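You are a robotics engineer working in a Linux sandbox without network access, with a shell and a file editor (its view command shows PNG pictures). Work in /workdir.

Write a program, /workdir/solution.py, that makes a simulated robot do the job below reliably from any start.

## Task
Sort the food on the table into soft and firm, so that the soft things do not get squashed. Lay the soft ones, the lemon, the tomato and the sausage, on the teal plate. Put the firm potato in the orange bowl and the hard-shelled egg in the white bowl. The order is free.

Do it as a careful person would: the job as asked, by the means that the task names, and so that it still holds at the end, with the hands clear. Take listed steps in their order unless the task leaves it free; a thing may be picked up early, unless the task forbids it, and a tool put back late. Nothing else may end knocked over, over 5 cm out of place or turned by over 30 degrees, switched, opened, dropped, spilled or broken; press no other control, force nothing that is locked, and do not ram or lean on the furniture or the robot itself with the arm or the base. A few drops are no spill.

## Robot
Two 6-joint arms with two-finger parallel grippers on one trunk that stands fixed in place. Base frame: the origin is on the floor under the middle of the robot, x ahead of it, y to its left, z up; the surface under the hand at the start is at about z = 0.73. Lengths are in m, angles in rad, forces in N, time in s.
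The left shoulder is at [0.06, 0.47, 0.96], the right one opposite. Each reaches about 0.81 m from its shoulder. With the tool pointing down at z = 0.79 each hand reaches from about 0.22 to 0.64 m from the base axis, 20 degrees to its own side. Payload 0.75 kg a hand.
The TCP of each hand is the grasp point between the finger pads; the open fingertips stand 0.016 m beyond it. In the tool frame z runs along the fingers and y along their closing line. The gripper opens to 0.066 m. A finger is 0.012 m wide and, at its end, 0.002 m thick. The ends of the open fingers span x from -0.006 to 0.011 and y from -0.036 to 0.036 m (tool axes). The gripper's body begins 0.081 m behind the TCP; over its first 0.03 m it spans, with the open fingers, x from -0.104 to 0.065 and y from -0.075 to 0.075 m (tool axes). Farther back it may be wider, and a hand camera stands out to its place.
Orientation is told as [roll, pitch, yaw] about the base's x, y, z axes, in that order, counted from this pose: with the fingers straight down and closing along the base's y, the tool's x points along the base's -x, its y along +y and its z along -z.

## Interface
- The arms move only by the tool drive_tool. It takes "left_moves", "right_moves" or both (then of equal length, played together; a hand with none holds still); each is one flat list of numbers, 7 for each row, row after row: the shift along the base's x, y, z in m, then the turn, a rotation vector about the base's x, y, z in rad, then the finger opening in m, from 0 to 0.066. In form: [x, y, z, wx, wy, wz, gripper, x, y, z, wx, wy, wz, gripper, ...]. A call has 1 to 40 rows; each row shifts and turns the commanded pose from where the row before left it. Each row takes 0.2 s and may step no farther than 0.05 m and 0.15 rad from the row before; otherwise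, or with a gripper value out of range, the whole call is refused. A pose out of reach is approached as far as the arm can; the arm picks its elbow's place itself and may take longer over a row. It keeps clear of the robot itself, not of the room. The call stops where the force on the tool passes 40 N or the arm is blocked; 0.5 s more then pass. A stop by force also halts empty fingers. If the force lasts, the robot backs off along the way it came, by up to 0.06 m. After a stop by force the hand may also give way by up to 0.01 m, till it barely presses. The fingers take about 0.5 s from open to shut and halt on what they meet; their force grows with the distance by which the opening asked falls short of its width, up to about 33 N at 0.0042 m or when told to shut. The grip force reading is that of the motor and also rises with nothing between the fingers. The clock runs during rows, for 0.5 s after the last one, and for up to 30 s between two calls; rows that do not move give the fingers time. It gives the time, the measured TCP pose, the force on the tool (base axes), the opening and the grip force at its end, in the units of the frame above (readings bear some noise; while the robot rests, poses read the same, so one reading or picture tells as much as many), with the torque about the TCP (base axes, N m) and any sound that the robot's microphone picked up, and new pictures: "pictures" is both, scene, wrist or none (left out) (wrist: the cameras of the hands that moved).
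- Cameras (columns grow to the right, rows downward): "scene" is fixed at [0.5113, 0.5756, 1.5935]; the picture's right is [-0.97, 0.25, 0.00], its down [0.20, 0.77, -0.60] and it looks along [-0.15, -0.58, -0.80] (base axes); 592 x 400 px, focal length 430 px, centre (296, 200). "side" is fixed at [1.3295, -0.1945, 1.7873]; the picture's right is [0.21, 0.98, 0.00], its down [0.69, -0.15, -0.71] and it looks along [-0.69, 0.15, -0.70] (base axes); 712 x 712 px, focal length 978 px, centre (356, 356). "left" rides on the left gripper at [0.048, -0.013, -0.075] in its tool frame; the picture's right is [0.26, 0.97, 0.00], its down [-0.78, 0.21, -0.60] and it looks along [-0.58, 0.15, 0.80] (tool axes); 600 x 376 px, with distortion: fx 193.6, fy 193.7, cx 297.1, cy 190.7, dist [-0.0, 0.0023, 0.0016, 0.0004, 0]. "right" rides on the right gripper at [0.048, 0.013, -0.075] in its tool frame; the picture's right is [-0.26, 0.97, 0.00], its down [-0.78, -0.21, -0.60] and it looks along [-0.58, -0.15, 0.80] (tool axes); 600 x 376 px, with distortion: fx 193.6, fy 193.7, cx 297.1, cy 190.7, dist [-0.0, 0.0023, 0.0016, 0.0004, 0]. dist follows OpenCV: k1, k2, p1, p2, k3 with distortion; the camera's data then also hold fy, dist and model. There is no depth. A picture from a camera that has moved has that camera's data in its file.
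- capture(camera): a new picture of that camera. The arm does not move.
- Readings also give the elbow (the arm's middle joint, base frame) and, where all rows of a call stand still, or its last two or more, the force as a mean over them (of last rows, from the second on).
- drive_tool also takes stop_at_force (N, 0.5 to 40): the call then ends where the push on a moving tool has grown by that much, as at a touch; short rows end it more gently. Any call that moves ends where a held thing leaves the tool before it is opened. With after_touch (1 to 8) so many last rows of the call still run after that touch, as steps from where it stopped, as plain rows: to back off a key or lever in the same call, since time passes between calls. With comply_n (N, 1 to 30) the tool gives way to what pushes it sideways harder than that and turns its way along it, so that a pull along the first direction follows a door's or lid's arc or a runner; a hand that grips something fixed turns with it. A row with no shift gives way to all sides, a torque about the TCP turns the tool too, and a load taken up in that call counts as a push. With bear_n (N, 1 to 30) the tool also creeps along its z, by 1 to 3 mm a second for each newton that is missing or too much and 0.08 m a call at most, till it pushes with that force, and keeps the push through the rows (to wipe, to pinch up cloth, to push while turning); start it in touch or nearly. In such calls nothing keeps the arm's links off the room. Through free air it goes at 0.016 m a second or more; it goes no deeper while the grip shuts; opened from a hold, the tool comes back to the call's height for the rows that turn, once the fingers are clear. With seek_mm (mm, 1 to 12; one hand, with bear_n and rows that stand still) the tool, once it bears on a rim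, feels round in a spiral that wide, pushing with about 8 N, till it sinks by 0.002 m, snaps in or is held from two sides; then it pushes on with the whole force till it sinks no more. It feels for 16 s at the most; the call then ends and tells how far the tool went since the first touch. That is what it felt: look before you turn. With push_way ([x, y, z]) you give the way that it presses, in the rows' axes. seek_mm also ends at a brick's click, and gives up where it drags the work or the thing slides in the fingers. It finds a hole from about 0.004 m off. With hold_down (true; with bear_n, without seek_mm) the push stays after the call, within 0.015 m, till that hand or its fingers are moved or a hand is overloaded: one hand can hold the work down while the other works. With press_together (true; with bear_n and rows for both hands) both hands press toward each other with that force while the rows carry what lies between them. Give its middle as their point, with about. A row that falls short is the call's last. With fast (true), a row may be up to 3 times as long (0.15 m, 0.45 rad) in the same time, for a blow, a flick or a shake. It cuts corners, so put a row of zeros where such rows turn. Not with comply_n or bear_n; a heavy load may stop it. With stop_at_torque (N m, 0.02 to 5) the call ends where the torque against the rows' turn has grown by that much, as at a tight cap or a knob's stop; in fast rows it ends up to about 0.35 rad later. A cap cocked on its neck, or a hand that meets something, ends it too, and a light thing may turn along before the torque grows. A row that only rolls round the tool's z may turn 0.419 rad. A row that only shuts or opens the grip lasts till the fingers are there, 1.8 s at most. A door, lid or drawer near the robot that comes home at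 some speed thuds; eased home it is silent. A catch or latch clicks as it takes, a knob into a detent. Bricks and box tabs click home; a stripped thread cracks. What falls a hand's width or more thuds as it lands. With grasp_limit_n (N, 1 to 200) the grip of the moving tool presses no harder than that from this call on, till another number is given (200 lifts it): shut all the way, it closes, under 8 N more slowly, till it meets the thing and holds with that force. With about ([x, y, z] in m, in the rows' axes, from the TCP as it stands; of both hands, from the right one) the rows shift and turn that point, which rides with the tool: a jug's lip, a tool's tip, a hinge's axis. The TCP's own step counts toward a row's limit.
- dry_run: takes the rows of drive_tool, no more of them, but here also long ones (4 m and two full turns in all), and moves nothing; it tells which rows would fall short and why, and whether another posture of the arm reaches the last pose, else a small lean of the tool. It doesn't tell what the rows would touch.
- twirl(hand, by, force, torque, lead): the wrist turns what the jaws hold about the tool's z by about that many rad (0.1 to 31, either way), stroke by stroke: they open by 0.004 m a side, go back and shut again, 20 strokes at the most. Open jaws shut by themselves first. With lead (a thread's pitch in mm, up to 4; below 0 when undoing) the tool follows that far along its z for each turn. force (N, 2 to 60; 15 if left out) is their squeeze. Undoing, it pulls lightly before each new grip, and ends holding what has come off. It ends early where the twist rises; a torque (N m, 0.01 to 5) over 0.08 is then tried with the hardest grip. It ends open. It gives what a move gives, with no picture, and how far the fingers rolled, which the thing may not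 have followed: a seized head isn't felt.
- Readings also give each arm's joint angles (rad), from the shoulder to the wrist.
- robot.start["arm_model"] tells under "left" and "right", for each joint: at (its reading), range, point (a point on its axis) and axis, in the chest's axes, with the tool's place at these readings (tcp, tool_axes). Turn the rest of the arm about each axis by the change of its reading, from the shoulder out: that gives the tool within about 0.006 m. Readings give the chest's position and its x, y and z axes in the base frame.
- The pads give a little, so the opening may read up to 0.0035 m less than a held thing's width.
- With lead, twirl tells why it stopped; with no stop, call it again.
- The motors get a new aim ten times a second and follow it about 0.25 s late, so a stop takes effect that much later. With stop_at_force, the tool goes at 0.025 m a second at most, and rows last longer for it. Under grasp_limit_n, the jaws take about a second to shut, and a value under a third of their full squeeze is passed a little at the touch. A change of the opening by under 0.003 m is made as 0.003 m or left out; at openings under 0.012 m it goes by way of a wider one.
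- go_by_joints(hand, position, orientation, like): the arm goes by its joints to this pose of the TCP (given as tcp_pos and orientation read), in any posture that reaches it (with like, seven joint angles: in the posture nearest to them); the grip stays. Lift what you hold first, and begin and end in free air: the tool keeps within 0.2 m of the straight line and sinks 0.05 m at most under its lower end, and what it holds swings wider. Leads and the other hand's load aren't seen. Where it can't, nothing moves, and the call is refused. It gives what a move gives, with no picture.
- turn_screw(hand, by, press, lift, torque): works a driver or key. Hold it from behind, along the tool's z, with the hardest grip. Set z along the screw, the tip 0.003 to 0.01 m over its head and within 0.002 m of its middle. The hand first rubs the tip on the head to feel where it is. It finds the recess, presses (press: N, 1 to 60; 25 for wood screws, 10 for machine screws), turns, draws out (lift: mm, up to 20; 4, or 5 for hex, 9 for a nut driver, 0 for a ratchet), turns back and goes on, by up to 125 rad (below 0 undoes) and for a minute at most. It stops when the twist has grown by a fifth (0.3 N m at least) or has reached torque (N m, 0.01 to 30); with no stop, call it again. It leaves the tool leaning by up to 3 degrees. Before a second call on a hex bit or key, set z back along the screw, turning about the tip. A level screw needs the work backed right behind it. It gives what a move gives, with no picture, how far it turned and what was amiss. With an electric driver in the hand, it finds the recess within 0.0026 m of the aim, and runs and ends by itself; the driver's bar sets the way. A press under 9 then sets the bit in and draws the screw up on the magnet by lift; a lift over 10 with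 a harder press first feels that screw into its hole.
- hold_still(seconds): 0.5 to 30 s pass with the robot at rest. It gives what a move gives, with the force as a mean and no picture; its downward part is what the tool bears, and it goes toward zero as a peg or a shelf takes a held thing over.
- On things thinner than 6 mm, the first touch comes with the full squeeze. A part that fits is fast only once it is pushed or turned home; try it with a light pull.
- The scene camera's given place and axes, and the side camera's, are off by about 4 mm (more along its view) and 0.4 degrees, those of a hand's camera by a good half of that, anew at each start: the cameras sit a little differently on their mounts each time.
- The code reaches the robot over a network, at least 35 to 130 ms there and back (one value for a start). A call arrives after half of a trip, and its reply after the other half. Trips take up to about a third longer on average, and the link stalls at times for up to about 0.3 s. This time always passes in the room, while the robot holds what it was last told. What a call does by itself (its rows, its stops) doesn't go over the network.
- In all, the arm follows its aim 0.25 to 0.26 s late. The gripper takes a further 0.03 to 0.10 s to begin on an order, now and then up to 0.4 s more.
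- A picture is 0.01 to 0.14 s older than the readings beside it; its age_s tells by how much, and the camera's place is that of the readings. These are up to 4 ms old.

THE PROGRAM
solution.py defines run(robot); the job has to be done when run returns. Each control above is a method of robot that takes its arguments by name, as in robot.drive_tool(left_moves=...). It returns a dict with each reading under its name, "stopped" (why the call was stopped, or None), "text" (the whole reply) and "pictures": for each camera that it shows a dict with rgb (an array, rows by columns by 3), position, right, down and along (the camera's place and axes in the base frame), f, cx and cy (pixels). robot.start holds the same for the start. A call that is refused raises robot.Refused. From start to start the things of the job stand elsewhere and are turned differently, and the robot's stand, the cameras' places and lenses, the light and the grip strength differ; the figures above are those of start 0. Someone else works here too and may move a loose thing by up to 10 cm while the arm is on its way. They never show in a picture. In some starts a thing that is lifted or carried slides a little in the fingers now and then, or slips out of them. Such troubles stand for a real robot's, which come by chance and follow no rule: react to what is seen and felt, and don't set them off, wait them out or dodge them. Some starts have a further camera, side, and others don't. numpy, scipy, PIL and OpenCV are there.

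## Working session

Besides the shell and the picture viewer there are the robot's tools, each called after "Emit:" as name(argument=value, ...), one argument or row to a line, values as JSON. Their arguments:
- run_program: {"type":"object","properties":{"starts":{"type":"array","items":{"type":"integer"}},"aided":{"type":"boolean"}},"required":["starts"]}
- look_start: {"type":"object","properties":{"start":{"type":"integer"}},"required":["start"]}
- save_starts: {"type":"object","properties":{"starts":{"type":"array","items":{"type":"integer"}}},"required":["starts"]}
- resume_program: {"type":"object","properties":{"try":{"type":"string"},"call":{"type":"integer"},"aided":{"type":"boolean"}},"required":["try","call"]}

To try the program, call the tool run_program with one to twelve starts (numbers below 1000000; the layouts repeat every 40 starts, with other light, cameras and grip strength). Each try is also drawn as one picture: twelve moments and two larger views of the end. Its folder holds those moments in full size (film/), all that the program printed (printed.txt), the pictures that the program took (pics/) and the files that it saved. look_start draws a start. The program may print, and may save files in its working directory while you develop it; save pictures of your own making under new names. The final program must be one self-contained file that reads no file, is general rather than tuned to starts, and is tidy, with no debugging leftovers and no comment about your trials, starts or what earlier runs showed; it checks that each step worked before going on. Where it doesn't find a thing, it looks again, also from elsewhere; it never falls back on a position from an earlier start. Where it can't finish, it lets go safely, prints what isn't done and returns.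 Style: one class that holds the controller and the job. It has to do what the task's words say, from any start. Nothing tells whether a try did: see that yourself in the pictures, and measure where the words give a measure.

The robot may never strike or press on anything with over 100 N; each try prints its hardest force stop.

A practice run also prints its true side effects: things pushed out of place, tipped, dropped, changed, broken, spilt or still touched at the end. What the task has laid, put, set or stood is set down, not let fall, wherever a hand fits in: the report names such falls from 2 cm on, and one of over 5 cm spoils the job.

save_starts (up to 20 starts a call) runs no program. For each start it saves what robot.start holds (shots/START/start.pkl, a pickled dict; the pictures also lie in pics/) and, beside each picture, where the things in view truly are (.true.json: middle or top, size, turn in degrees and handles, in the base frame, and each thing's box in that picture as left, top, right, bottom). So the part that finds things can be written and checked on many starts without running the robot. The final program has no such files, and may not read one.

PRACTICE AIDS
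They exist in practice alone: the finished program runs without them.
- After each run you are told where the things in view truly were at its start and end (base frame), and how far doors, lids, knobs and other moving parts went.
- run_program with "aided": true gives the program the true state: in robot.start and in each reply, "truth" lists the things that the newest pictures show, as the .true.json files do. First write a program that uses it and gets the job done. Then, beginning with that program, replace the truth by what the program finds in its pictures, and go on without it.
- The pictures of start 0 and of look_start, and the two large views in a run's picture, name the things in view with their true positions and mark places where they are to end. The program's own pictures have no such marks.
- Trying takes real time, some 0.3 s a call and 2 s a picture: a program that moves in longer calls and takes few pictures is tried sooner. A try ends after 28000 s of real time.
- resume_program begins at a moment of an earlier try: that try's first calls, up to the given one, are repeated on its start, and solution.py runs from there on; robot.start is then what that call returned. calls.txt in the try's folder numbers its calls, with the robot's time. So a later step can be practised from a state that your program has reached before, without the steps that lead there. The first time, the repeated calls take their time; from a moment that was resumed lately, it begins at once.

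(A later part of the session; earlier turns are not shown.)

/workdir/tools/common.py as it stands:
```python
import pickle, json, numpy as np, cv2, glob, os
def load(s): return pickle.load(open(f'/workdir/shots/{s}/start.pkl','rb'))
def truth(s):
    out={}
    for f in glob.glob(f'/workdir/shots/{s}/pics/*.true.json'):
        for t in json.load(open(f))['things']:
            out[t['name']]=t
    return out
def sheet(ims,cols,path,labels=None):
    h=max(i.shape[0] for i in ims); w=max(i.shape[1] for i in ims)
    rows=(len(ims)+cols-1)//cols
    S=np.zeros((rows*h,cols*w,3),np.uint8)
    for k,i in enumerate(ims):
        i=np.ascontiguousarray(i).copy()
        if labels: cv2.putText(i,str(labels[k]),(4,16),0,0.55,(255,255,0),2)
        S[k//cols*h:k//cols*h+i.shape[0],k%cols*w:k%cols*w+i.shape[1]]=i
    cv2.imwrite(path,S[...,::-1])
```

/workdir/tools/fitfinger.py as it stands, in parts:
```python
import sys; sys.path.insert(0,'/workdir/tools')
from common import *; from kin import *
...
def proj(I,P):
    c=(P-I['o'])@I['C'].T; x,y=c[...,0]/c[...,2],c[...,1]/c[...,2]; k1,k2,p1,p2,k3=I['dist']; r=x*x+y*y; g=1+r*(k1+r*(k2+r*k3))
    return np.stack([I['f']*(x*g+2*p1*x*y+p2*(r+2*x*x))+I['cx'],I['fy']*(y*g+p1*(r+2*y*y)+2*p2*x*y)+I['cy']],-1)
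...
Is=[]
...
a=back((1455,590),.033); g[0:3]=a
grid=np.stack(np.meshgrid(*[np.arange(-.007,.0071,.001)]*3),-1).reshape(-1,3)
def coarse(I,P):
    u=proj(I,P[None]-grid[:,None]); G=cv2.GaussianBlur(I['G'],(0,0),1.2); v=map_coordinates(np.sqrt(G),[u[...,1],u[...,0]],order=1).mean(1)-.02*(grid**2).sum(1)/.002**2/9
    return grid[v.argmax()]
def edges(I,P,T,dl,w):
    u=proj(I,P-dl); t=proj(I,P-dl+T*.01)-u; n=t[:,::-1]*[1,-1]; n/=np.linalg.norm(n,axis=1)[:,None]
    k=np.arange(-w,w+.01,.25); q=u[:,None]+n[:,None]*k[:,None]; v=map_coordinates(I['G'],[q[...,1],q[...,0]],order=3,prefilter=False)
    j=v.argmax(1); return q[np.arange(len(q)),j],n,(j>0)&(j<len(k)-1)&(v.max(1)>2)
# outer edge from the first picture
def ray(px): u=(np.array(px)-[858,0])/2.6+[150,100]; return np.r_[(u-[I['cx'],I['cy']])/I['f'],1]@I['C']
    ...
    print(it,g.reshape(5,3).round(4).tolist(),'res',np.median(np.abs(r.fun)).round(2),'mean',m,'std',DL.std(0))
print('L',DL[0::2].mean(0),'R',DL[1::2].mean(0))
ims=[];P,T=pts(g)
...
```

View /workdir/view/a.png

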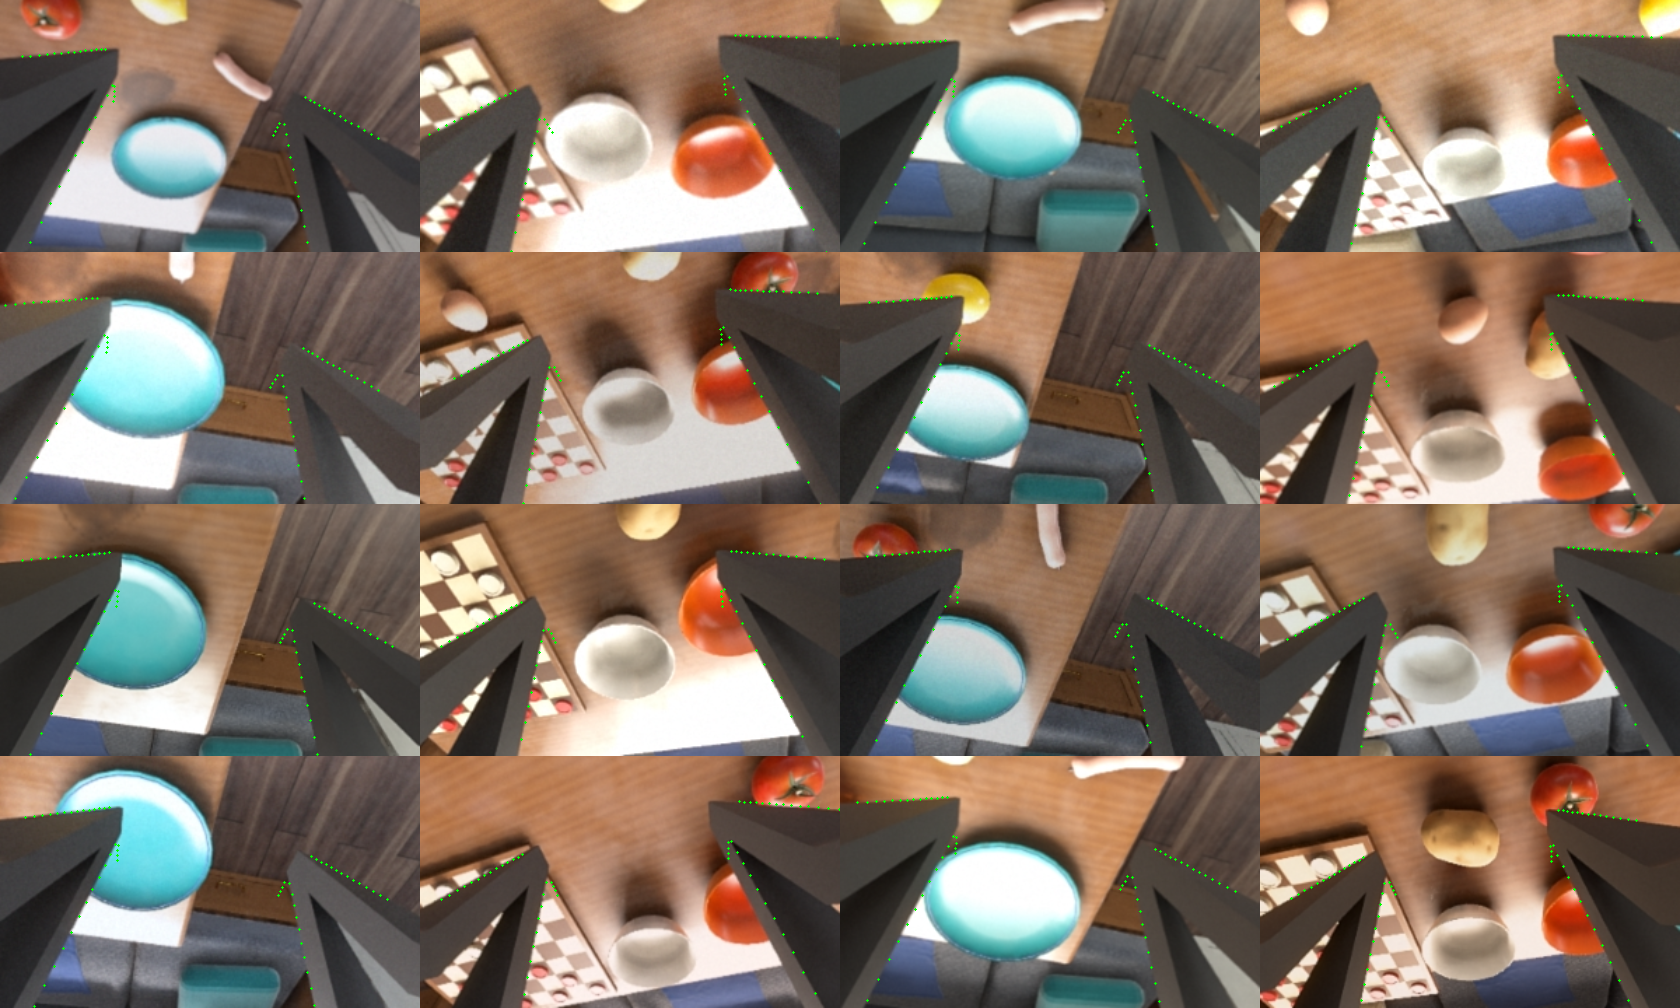

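```bash
cd /workdir; python3 - <<'E'
s=open('tools/fitfinger.py').read()
head=s[:s.index("I=Is[0]")]
mid=s[s.index("grid=np.stack"):s.index("# outer edge")]
tail=s[s.index("print('L',DL"):]
new=head+'''
# three lines, each two points
g=np.array([[-.0166,.0335,-.05],[-.0035,.0335,.010],[-.002,.0335,.016],[.004,.0335,.016],[.0065,.036,.012],[.0165,.043,-.02]]).ravel()
def pts(g):
    G=g.reshape(3,2,3); P=[];T=[]
    for m in([1,1,1],[1,-1,1]):
        for (a,b),n in zip(G,(14,5,14)):
            P+=[(a+(b-a)*t)*m for t in np.linspace(0,1,n)]; T+=[(b-a)*m]*n
    return np.array(P),np.array(T)
'''+mid+'''
for it in range(7):
    P,T=pts(g)
    if it in(0,2,4): DL=np.array([coarse(I,P) for I in Is])
    E=[edges(I,P,T,dl,4 if it<3 else 2.5) for I,dl in zip(Is,DL)]
    for rep in range(3):
        P,T=pts(g)
        for k,(I,(q,n,ok)) in enumerate(zip(Is,E)):
            DL[k]=least_squares(lambda d:np.r_[((proj(I,P-d)-q)*n).sum(1)*ok,d/.005],DL[k],loss='soft_l1',f_scale=.4,x_scale=.001).x
        m=np.r_[DL[0::2].mean(0),DL[1::2].mean(0)]; DL[0::2]-=m[:3]; DL[1::2]-=m[3:]
        free=[0,1,3,4,7,8,12,13,15,16]
        def fill(x): G=g.copy(); G[free]=x; G[10:12]=G[7:9]; return G
        def res(x):
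            P,_=pts(fill(x))
            return np.concatenate([((proj(I,P-d)-q)*n).sum(1)*ok for I,d,(q,n,ok) in zip(Is,DL,E)]+[(x-g[free])/.002])
        r=least_squares(res,g[free],loss='soft_l1',f_scale=.4,x_scale=.001); g=fill(r.x)
    print(it,g.reshape(6,3).round(4).tolist(),'res',np.median(np.abs(r.fun)).round(2),'mean',m,'std',DL.std(0))
R=r.fun[:-10].reshape(120,-1)
print(np.median(R[0::2],0).round(1)); print(np.median(R[1::2],0).round(1))
O=np.array([I['o'] for I in Is]); O[0::2]-=O[0::2].mean(0); O[1::2]-=O[1::2].mean(0); print('corr',[np.corrcoef(O[:,k],DL[:,k])[0,1] for k in range(3)])
L=pickle.load(open('runs/010_start0/log.pkl','rb'))
print(np.array([rot(r[h+'_orientation']).T@(r['pictures'][h]['position']-r[h+'_tcp_pos']) for t,h,r in L[2:] if h=='right']).std(0))
'''+tail
open('tools/fitfinger.py','w').write(new.replace('[:16]','[:8]'))
E
python3 tools/fitfinger.py
```

```text
left [ 0.0477 -0.0126 -0.0754] [0.0007 0.0007 0.0001]
right [ 0.0477  0.0127 -0.0751] [0.0009 0.0009 0.0002]
0 [[-0.0235, 0.0383, -0.05], [-0.0033, 0.0336, 0.01], [-0.002, 0.0334, 0.0173], [0.004, 0.0334, 0.0173], [0.0096, 0.0362, 0.012], [0.017, 0.0482, -0.02]] res 0.56 mean [ 0.0004  0.0003 -0.0005 -0.0003  0.0003  0.0003] std [0.0023 0.0017 0.0026]
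1 [[-0.0255, 0.0396, -0.05], [-0.0041, 0.0339, 0.01], [-0.002, 0.0332, 0.0163], [0.004, 0.0332, 0.0163], [0.0097, 0.0359, 0.012], [0.0159, 0.0505, -0.02]] res 0.51 mean [ 0.0004  0.0002 -0.0004 -0.0003  0.0003  0.0004] std [0.0023 0.0017 0.0027]
2 [[-0.0253, 0.0396, -0.05], [-0.0041, 0.0339, 0.01], [-0.002, 0.0332, 0.0162], [0.004, 0.0332, 0.0162], [0.0097, 0.0361, 0.012], [0.0158, 0.0506, -0.02]] res 0.47 mean [ 0.0003  0.0002 -0.0002 -0.0002  0.0002  0.0002] std [0.0023 0.0017 0.0025]
3 [[-0.0253, 0.0396, -0.05], [-0.0039, 0.0339, 0.01], [-0.002, 0.0332, 0.0161], [0.004, 0.0332, 0.0161], [0.0096, 0.0363, 0.012], [0.0158, 0.0508, -0.02]] res 0.47 mean [ 0.0003  0.0002 -0.0002 -0.0002  0.0002  0.0001] std [0.0023 0.0017 0.0025]
4 [[-0.0252, 0.0395, -0.05], [-0.0037, 0.0338, 0.01], [-0.002, 0.0332, 0.0161], [0.004, 0.0332, 0.0161], [0.0096, 0.0362, 0.012], [0.0158, 0.0507, -0.02]] res 0.44 mean [ 0.0003  0.0002 -0.0002 -0.0002  0.0002  0.0001] std [0.0023 0.0017 0.0025]
5 [[-0.0253, 0.0396, -0.05], [-0.0038, 0.0339, 0.01], [-0.002, 0.0332, 0.0161], [0.004, 0.0332, 0.0161], [0.0096, 0.0364, 0.012], [0.0157, 0.0509, -0.02]] res 0.47 mean [ 0.0003  0.0002 -0.0002 -0.0002  0.0002  0.0001] std [0.0023 0.0017 0.0025]
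6 [[-0.0252, 0.0395, -0.05], [-0.0038, 0.0339, 0.01], [-0.002, 0.0332, 0.0161], [0.004, 0.0332, 0.0161], [0.0096, 0.0364, 0.012], [0.0157, 0.0509, -0.02]] res 0.48 mean [ 0.0003  0.0002 -0.0002 -0.0002  0.0002  0.0001] std [0.0023 0.0017 0.0025]
[-0.5 -0.5 -0.7 -0.8 -0.8 -0.7 -0.5 -0.5 -0.5 -0.7 -0.7 -0.8 -0.8 -0.7  0.  -0.5 -0.5 -0.5 -0.7  0.   0.   0.3  0.3  0.3  0.5  0.5  0.2  0.3  0.4  0.3  0.3  0.3  0.4 -0.  -0.   0.  -0.1 -0.3 -0.5
 -0.5 -0.5 -0.3 -0.3 -0.3 -0.3 -0.3 -0.2 -0.8 -0.3 -0.3 -0.3 -0.3 -0.4 -0.4 -0.5 -0.5 -0.5 -0.5 -0.5 -0.5 -0.5 -0.5 -0.4 -0.5 -0.5 -0.5]
[-0.3 -0.3 -0.5 -0.2  0.   0.   0.  -0.  -0.2 -0.2 -0.3 -0.5 -0.5 -0.5 -0.  -0.6 -0.7 -0.7 -0.6 -0.3 -0.3 -0.3 -0.3 -0.5 -0.3 -0.5 -0.5 -0.3 -0.5 -0.3 -0.5 -0.5 -0.5 -0.7 -0.7 -0.5 -0.8 -0.8 -0.8
 -0.8 -0.8 -0.8 -0.8 -0.8 -0.7 -0.8 -0.7 -1.5 -0.5 -0.3 -0.3 -0.3  0.2  0.2  0.2  0.2  0.   0.2  0.3  0.3  0.3  0.5  0.3  0.3  0.3  0.5]
corr [np.float64(-0.483664596568748), np.float64(-0.4859209932540741), np.float64(-0.07223450744926531)]
[0.0005 0.0004 0.0002]
L [ 0. -0. -0.] R [-0. -0.  0.]
```

View /workdir/view/a.png

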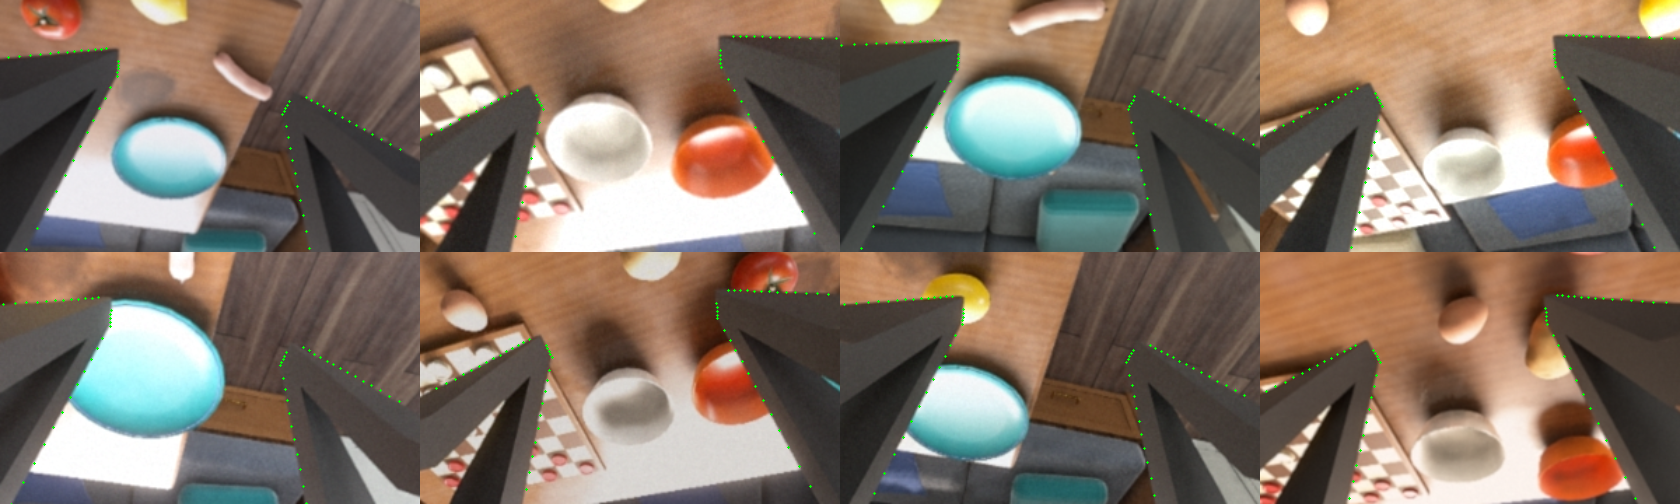

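```bash
cd /workdir; cat > /tmp/a.py <<'E'
import sys; sys.path.insert(0,'/workdir/tools')
from common import *
S=list(range(20))+list(range(40,60))+list(range(80,100))
names=['lemon','tomato','sausage','potato','egg','orange melamine bowl','white melamine bowl','teal melamine plate']
rng=np.random.default_rng(0)
PX={(k,n):[] for k in('fixed','wrist') for n in names+['table']}
for s in S:
    d=load(s)
    for cam in ('scene','side','left','right'):
        kind='fixed' if cam[0]=='s' else 'wrist'
        p=d['pictures'][cam]; im=p['rgb']; busy=np.zeros(im.shape[:2],np.uint8)
        for t in json.load(open(f'shots/{s}/pics/000_{cam}.true.json'))['things']:
            if 'box' not in t: continue
            l,tp,r,b=t['box']; cv2.rectangle(busy,(l-4,tp-4),(r+4,b+4),1,-1)
            if t['name'] in names and (kind=='fixed' or (b<125 and tp>0)):
                k=.33 if t['name']!='sausage' else .07
                m=np.zeros(im.shape[:2],np.uint8); cv2.ellipse(m,((l+r)//2,(tp+b)//2),(int((r-l)*k),int((b-tp)*k)),0,0,360,1,-1)
                q=im[m>0]
                if len(q): PX[kind,t['name']].append(q[rng.integers(len(q),size=60)])
        R=np.array([p['right'],p['down'],p['along']]); e=truth(s)
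        a,b=np.array(e['egg']['centre']),np.array(e['lemon']['centre']); g=a+(b-a)*rng.random((200,1))+np.c_[rng.random(200)*.1,np.zeros((200,2))]; g[:,2]=.73
        c=(g-p['position'])@R.T; u=(p['f']*c[:,:2]/c[:,2:]+[p['cx'],p['cy']]).astype(int)
        u=u[(u>=0).all(1)&(u[:,0]<im.shape[1])&(u[:,1]<(im.shape[0] if kind=='fixed' else 120))]; u=u[busy[u[:,1],u[:,0]]==0]
        if len(u): PX[kind,'table'].append(im[u[:60,1],u[:60,0]])
cols={'lemon':(200,200,0),'tomato':(255,0,0),'sausage':(255,0,255),'potato':(0,160,0),'egg':(0,0,255),'orange melamine bowl':(255,140,0),'white melamine bowl':(120,120,120),'table':(0,0,0)}
ims=[]
for kind in('fixed','wrist'):
    A=np.full((520,520,3),255,np.uint8);B=A.copy();C=A.copy()
    for n in ['table','white melamine bowl','orange melamine bowl','lemon','tomato','potato','sausage','egg']:
        if not PX[kind,n]: continue
        q=np.concatenate(PX[kind,n]).astype(float); q=q[rng.permutation(len(q))[:2500]]+rng.random((1,3))+1
        un=q.max(1)<248
        u=np.log(q[:,0]/q[:,1]); v=np.log(q[:,1]/q[:,2])
        print(kind,n[:7],'clip',round(1-un.mean(),2),'med',np.median(q[un],0).round(),'u',np.percentile(u[un],[5,50,95]).round(2),'v',np.percentile(v[un],[5,50,95]).round(2),'R',np.percentile(q[:,0],[5,50,95]).round())
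        def put(I,x,y): x=np.clip(x,0,519).astype(int);y=np.clip(519-y,0,519).astype(int); I[y,x]=cols[n]; I[y,np.minimum(x+1,519)]=cols[n]
        put(A,(u[un]+.15)*400,(v[un]+.15)*400); put(B,q[:,1]*2,q[:,0]*2); put(C,q[:,2]*2,q[:,1]*2)
    ims+=[A,B,C]
sheet(ims,3,'view/a.png'); pickle.dump(PX,open('tools/px.pkl','wb'))
E
python3 /tmp/a.py
```

```text
fixed table clip 0.0 med [153. 106.  70.] u [0.27 0.36 0.47] v [0.24 0.39 0.55] R [102. 153. 193.]
fixed white m clip 0.32 med [209. 203. 191.] u [-0.03  0.03  0.1 ] v [-0.01  0.06  0.13] R [156. 229. 256.]
fixed orange  clip 0.28 med [211.  83.  29.] u [0.34 0.92 1.29] v [0.24 0.99 2.02] R [160. 228. 256.]
fixed lemon clip 0.71 med [235. 224. 123.] u [-0.01  0.04  0.26] v [0.04 0.63 2.26] R [219. 255. 257.]
fixed tomato clip 0.3 med [214.  89.  50.] u [0.13 0.81 1.25] v [0.17 0.56 1.09] R [104. 233. 257.]
fixed potato clip 0.44 med [228. 192. 129.] u [0.03 0.18 0.32] v [0.2  0.39 0.54] R [169. 245. 257.]
fixed sausage clip 0.33 med [224. 179. 163.] u [0.1  0.23 0.33] v [0.03 0.09 0.16] R [182. 235. 256.]
fixed egg clip 0.53 med [229. 181. 145.] u [0.01 0.24 0.39] v [0.04 0.2  0.32] R [175. 249. 256.]
wrist table clip 0.01 med [171. 122.  87.] u [0.25 0.33 0.43] v [0.22 0.33 0.47] R [101. 171. 214.]
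wrist white m clip 0.48 med [221. 212. 203.] u [0.02 0.04 0.39] v [0.04 0.05 0.31] R [ 79. 244. 257.]
wrist lemon clip 0.39 med [220. 190.  52.] u [-0.01  0.16  0.32] v [0.08 1.22 2.19] R [158. 239. 256.]
wrist tomato clip 0.12 med [178.  90.  51.] u [0.03 0.74 1.22] v [0.2  0.52 0.92] R [ 93. 187. 254.]
wrist potato clip 0.27 med [200. 158. 102.] u [0.03 0.23 0.36] v [0.18 0.44 0.61] R [125. 224. 257.]
wrist sausage clip 0.36 med [220. 167. 145.] u [0.05 0.25 0.58] v [0.02 0.11 0.42] R [129. 235. 257.]
wrist egg clip 0.24 med [205. 151. 119.] u [0.03 0.31 0.48] v [0.05 0.24 0.42] R [128. 224. 257.]
```

View /workdir/view/a.png

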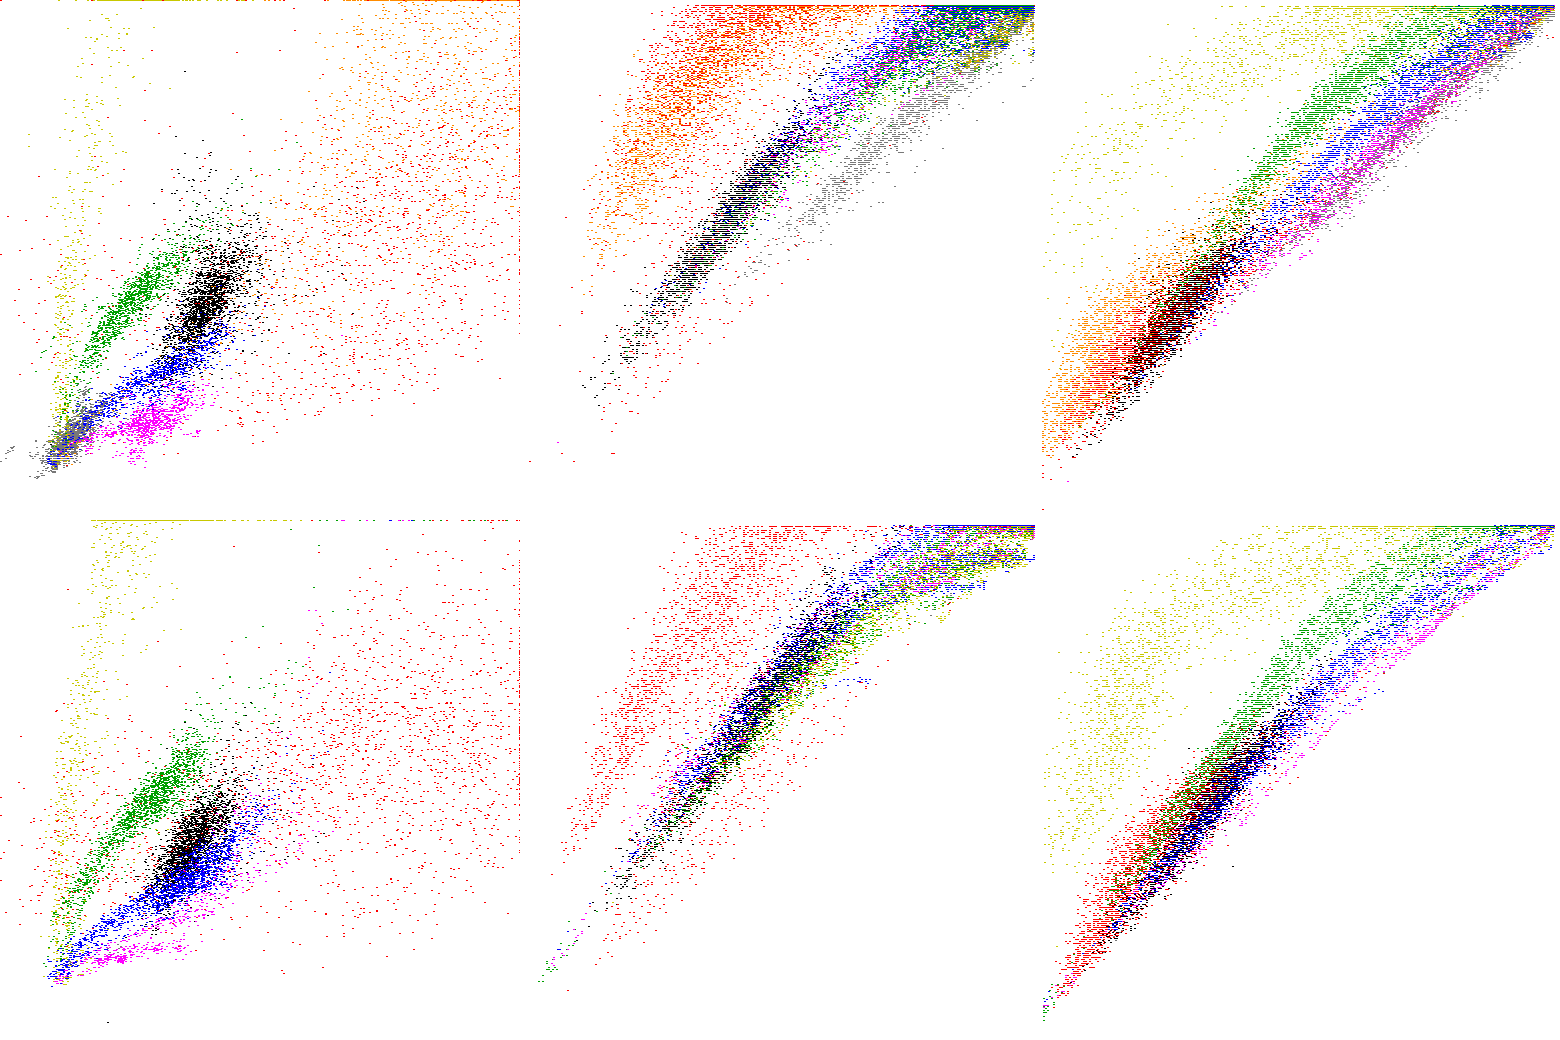

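```bash
cd /workdir; cat > tools/vision_part.py <<'E'
from types import SimpleNamespace
import cv2
import numpy as np
from scipy.optimize import least_squares
from scipy.spatial import cKDTree
from scipy.spatial.transform import Rotation

TABLE = 0.73
WHITE = (255, 255, 255)
KINDS = {
    'plate': dict(half=(.111, .111, .012), height=.019, spread=.10,
                  tones=[(20, 105, 110), (60, 190, 198), (150, 235, 240)]),
    'orange bowl': dict(half=(.0675, .0675, .058), height=.056, spread=.08,
                        tones=[(150, 42, 10), (215, 78, 22), (253, 135, 50), (255, 205, 150)]),
    'white bowl': dict(half=(.0675, .0675, .058), height=.056, spread=.045,
                       tones=[(160, 154, 144), (210, 204, 193), WHITE]),
    'tomato': dict(half=(.0325, .0325, .028), height=.026, spread=.08,
                   tones=[(110, 25, 12), (205, 62, 32), (252, 120, 75)]),
    'lemon': dict(half=(.040, .029, .0285), height=.028, spread=.07,
                  tones=[(130, 102, 15), (225, 190, 45), (253, 240, 100), (255, 255, 200), WHITE]),
    'potato': dict(half=(.046, .033, .027), height=.026, spread=.04,
                   tones=[(110, 82, 45), (200, 158, 100), (243, 212, 148), (255, 250, 210), WHITE]),
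    'sausage': dict(half=(.060, .0135, .012), height=.012, spread=.04,
                    tones=[(165, 118, 103), (220, 170, 152), (250, 215, 200), WHITE]),
    'egg': dict(half=(.0285, .0215, .0215), height=.020, spread=.035,
                tones=[(165, 115, 88), (205, 150, 117), (245, 198, 162), (255, 240, 215), WHITE]),
}
VESSELS = ('plate', 'orange bowl', 'white bowl')

class Vision:
    @staticmethod
    def unit(v):
        return v / np.linalg.norm(v, axis=-1, keepdims=True)

    @staticmethod
    def tint(rgb):
        rgb = np.asarray(rgb, np.float32)
        top = rgb.max(-1)
        return np.stack([(rgb[..., 0] - rgb[..., 1]) / (top + 8), (rgb[..., 1] - rgb[..., 2]) / (top + 8), top / 700], -1)

    def colour_tables(self):
        levels = np.arange(2, 256, 4)
        cube = self.tint(np.stack(np.meshgrid(levels, levels, levels, indexing='ij'), -1)).reshape(-1, 3)
        tables = {}
        for name, kind in KINDS.items():
            tones = np.array(kind['tones'], float)
            path = np.concatenate([np.linspace(a, b, 20) for a, b in zip(tones, tones[1:])])
            distance = cKDTree(self.tint(path)).query(cube)[0] / kind['spread']
            tables[name] = np.exp(-.5 * distance ** 2).astype(np.float32)
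        return tables

    def make_view(self, picture):
        rgb = cv2.GaussianBlur(picture['rgb'], (0, 0), .7)
        level = rgb.astype(np.int32) >> 2
        return SimpleNamespace(
            eye=np.array(picture['position'], float), axes=np.array([picture[k] for k in ('right', 'down', 'along')], float),
            focal=np.array([picture['f'], picture.get('fy', picture['f'])]),
            middle=np.array([picture['cx'], picture['cy']]) - .5, lens=picture.get('dist', np.zeros(5)),
            rgb=rgb, lab=cv2.cvtColor(rgb.astype(np.float32) / 255, cv2.COLOR_RGB2Lab),
            code=level[..., 0] << 12 | level[..., 1] << 6 | level[..., 2],
            free=np.ones(rgb.shape[:2], np.float32))

    @staticmethod
    def project(view, points):
        c = (points - view.eye) @ view.axes.T
        depth = np.maximum(c[..., 2], 1e-3)
        x, y = np.clip(c[..., 0] / depth, -4, 4), np.clip(c[..., 1] / depth, -4, 4)
        k1, k2, p1, p2, k3 = view.lens
        r = x * x + y * y
        gain = 1 + r * (k1 + r * (k2 + r * k3))
        bent = [x * gain + 2 * p1 * x * y + p2 * (r + 2 * x * x), y * gain + p1 * (r + 2 * y * y) + 2 * p2 * x * y]
        return np.stack(bent, -1) * view.focal + view.middle

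    @staticmethod
    def sample(image, pixels):
        flat = pixels.reshape(-1, 2).astype(np.float32)
        rows = np.pad(flat, ((0, -len(flat) % 256), (0, 0))).reshape(-1, 256, 2)
        values = cv2.remap(image, rows, None, cv2.INTER_LINEAR)
        return values.reshape((-1,) + image.shape[2:])[:len(flat)].reshape(pixels.shape[:-1] + image.shape[2:])

    def silhouette(self, view, name, centres, yaw, count=24):
        """Points where the camera's rays graze the thing, for each of the centres."""
        shape = Rotation.from_rotvec([0, 0, yaw]).as_matrix() * KINDS[name]['half']
        eye = (view.eye - centres) @ np.linalg.inv(shape).T
        far = np.maximum(np.linalg.norm(eye, axis=-1, keepdims=True), 1.05)
        toward = self.unit(eye)
        across = self.unit(np.cross(toward, [1, 0, 0]))
        angle = np.linspace(0, 2 * np.pi, count, endpoint=False)[:, None]
        ring = np.cos(angle) * across[..., None, :] + np.sin(angle) * np.cross(toward, across)[..., None, :]
        ring = (toward / far)[..., None, :] + ring * np.sqrt(1 - far ** -2)[..., None, :]
        if name in VESSELS:
            ring = np.where(ring[..., 2:] > 0, self.unit(ring * [1, 1, 0] + 1e-9), ring)
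        return centres[..., None, :] + ring @ shape.T

    def rate(self, view, name, likeness, centres, yaw):
        """How well the thing, lying at each centre, explains the picture."""
        rim = self.project(view, self.silhouette(view, name, centres, yaw))
        middle = rim.mean(-2, keepdims=True)
        along = np.roll(rim, -1, -2) - np.roll(rim, 1, -2)
        normal = self.unit(along[..., ::-1] * [1, -1] + 1e-9)
        normal *= np.sign((normal * (rim - middle)).sum(-1, keepdims=True))
        band = np.maximum(.0045 * view.focal[0] / np.linalg.norm(centres - view.eye, axis=-1), 2)[..., None, None]
        inner, outer = rim - band * normal, rim + band * normal
        body = np.concatenate([inner, (inner + middle) / 2], -2)
        inside = self.sample(likeness, body).mean(-1)
        outside = self.sample(likeness, np.concatenate([outer, outer + band * normal], -2)).mean(-1)
        step = np.linalg.norm(self.sample(view.lab, inner) - self.sample(view.lab, outer), axis=-1)
        contrast = (np.minimum(step / 20, 1) * self.sample(view.free, inner)).mean(-1)
        return inside * contrast - .5 * outside * inside

    def score_map(self, view, name, grid):
        likeness = self.tables[name][view.code] * view.free
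        kind = KINDS[name]
        core = min(kind['half'][:2]) * .6 * np.array([[0, 0, 0], [1, 0, 0], [-1, 0, 0], [0, 1, 0], [0, -1, 0]])
        hopeful = self.sample(likeness, self.project(view, grid[..., None, :] + core)).mean(-1) > .3
        score, turned = np.zeros(grid.shape[:2], np.float32), np.zeros(grid.shape[:2])
        steps = {'sausage': 18, 'potato': 8, 'lemon': 6, 'egg': 6}.get(name, 1)
        if hopeful.any():
            yaws = np.arange(steps) * np.pi / steps
            rated = np.array([self.rate(view, name, likeness, grid[hopeful], yaw) for yaw in yaws])
            score[hopeful], turned[hopeful] = rated.max(0), yaws[rated.argmax(0)]
        return score, turned

    def cover(self, view, name, centre, yaw):
        rim = self.project(view, self.silhouette(view, name, centre, yaw))
        cv2.fillPoly(view.free, [rim.round().astype(np.int32)], 0)
E
cat > tools/testfind.py <<'E'
import sys,time; sys.path.insert(0,'/workdir/tools')
from common import *; from vision_part import *
S=list(range(20))+list(range(40,60))+list(range(80,100))
S=S[int(sys.argv[1])::2]
TN={'plate':'teal melamine plate','orange bowl':'orange melamine bowl','white bowl':'white melamine bowl'}
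V=Vision(); V.tables=V.colour_tables(); out=[]
for s in S:
    d=load(s); T=truth(s)
    for cam in('scene','side'):
        v=V.make_view(d['pictures'][cam])
        for n,k in KINDS.items():
            t0=time.time()
            grid=np.stack(np.meshgrid(np.arange(.16,.82,.004),np.arange(-.54,.54,.004),TABLE+k['height'],indexing='ij'),-1)[:,:,0]
            sc,yw=V.score_map(v,n,grid); c=np.array(T[TN.get(n,n)]['centre'])
            near=np.linalg.norm(grid[...,:2]-c[:2],axis=-1)<(.03 if n!='sausage' else .045)
            i=np.unravel_index((sc*near).argmax(),sc.shape); j=np.unravel_index((sc*~(np.linalg.norm(grid[...,:2]-c[:2],axis=-1)<.05)).argmax(),sc.shape)
            out.append((s,cam,n,sc[i],sc[j],grid[i][:2]-c[:2],grid[j],time.time()-t0))
            V.cover(v,n,grid[i],yw[i])
pickle.dump(out,open(f'/tmp/find{sys.argv[1]}.pkl','wb'))
E
cat > tools/testfind2.py <<'E'
import sys; sys.path.insert(0,'/workdir/tools')
from common import *; from vision_part import *
np.set_printoptions(precision=3,suppress=True,linewidth=200)
out=pickle.load(open('/tmp/find0.pkl','rb'))+pickle.load(open('/tmp/find1.pkl','rb')); ims=[];lab=[];V=Vision()
for n in KINDS:
    o=[x for x in out if x[2]==n]; a=np.array([x[3] for x in o]); b=np.array([x[4] for x in o]); e=np.array([np.linalg.norm(x[5]) for x in o])
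    print(n.ljust(12),'true',np.percentile(a,[0,5,50]),'false',np.percentile(b,[50,95,100]),'wrong',(b>a).sum(),'err',np.percentile(e,[50,95,100]),'t',round(np.mean([x[7] for x in o]),2))
    for x in sorted(o,key=lambda x:x[3]-x[4])[:8]:
        if x[3]-x[4]>.1: break
        p=load(x[0])['pictures'][x[1]]; v=V.make_view(p); c=np.array(truth(x[0])[{'plate':'teal melamine plate','orange bowl':'orange melamine bowl','white bowl':'white melamine bowl'}.get(n,n)]['centre'])
        ims.append(np.hstack([cv2.resize(cv2.getRectSubPix(p['rgb'],(90,90),tuple(V.project(v,q).tolist())),(135,135)) for q in(c,x[6])])); lab.append(f'{x[0]}{x[1][:2]} {n[:4]} {x[3]:.2f} {x[4]:.2f}')
if ims: sheet(ims,6,'view/a.png',lab)
E
export OMP_NUM_THREADS=1 OPENBLAS_NUM_THREADS=1; time (python3 tools/testfind.py 0 & python3 tools/testfind.py 1; wait); python3 tools/testfind2.py
```

```text
plate        true [0.421 0.505 0.696] false [0.166 0.231 0.296] wrong 0 err [0.006 0.016 0.019] t 0.04
orange bowl  true [0.297 0.423 0.574] false [0.177 0.277 0.327] wrong 0 err [0.005 0.013 0.023] t 0.07
white bowl   true [0.    0.491 0.794] false [0.213 0.38  0.48 ] wrong 2 err [0.006 0.016 0.524] t 0.05
tomato       true [0.382 0.446 0.614] false [0.067 0.153 0.2  ] wrong 0 err [0.008 0.017 0.022] t 0.03
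lemon        true [0.397 0.716 0.886] false [0.502 0.755 0.921] wrong 2 err [0.006 0.015 0.03 ] t 0.13
potato       true [0.14  0.388 0.707] false [0.443 0.548 0.599] wrong 9 err [0.007 0.017 0.026] t 0.15
sausage      true [0.171 0.419 0.75 ] false [0.322 0.619 0.67 ] wrong 2 err [0.007 0.017 0.035] t 0.15
egg          true [0.    0.347 0.686] false [0.432 0.675 0.712] wrong 11 err [0.008 0.022 0.43 ] t 0.23
real	0m52.810s
user	1m33.150s
sys	0m7.245s
```

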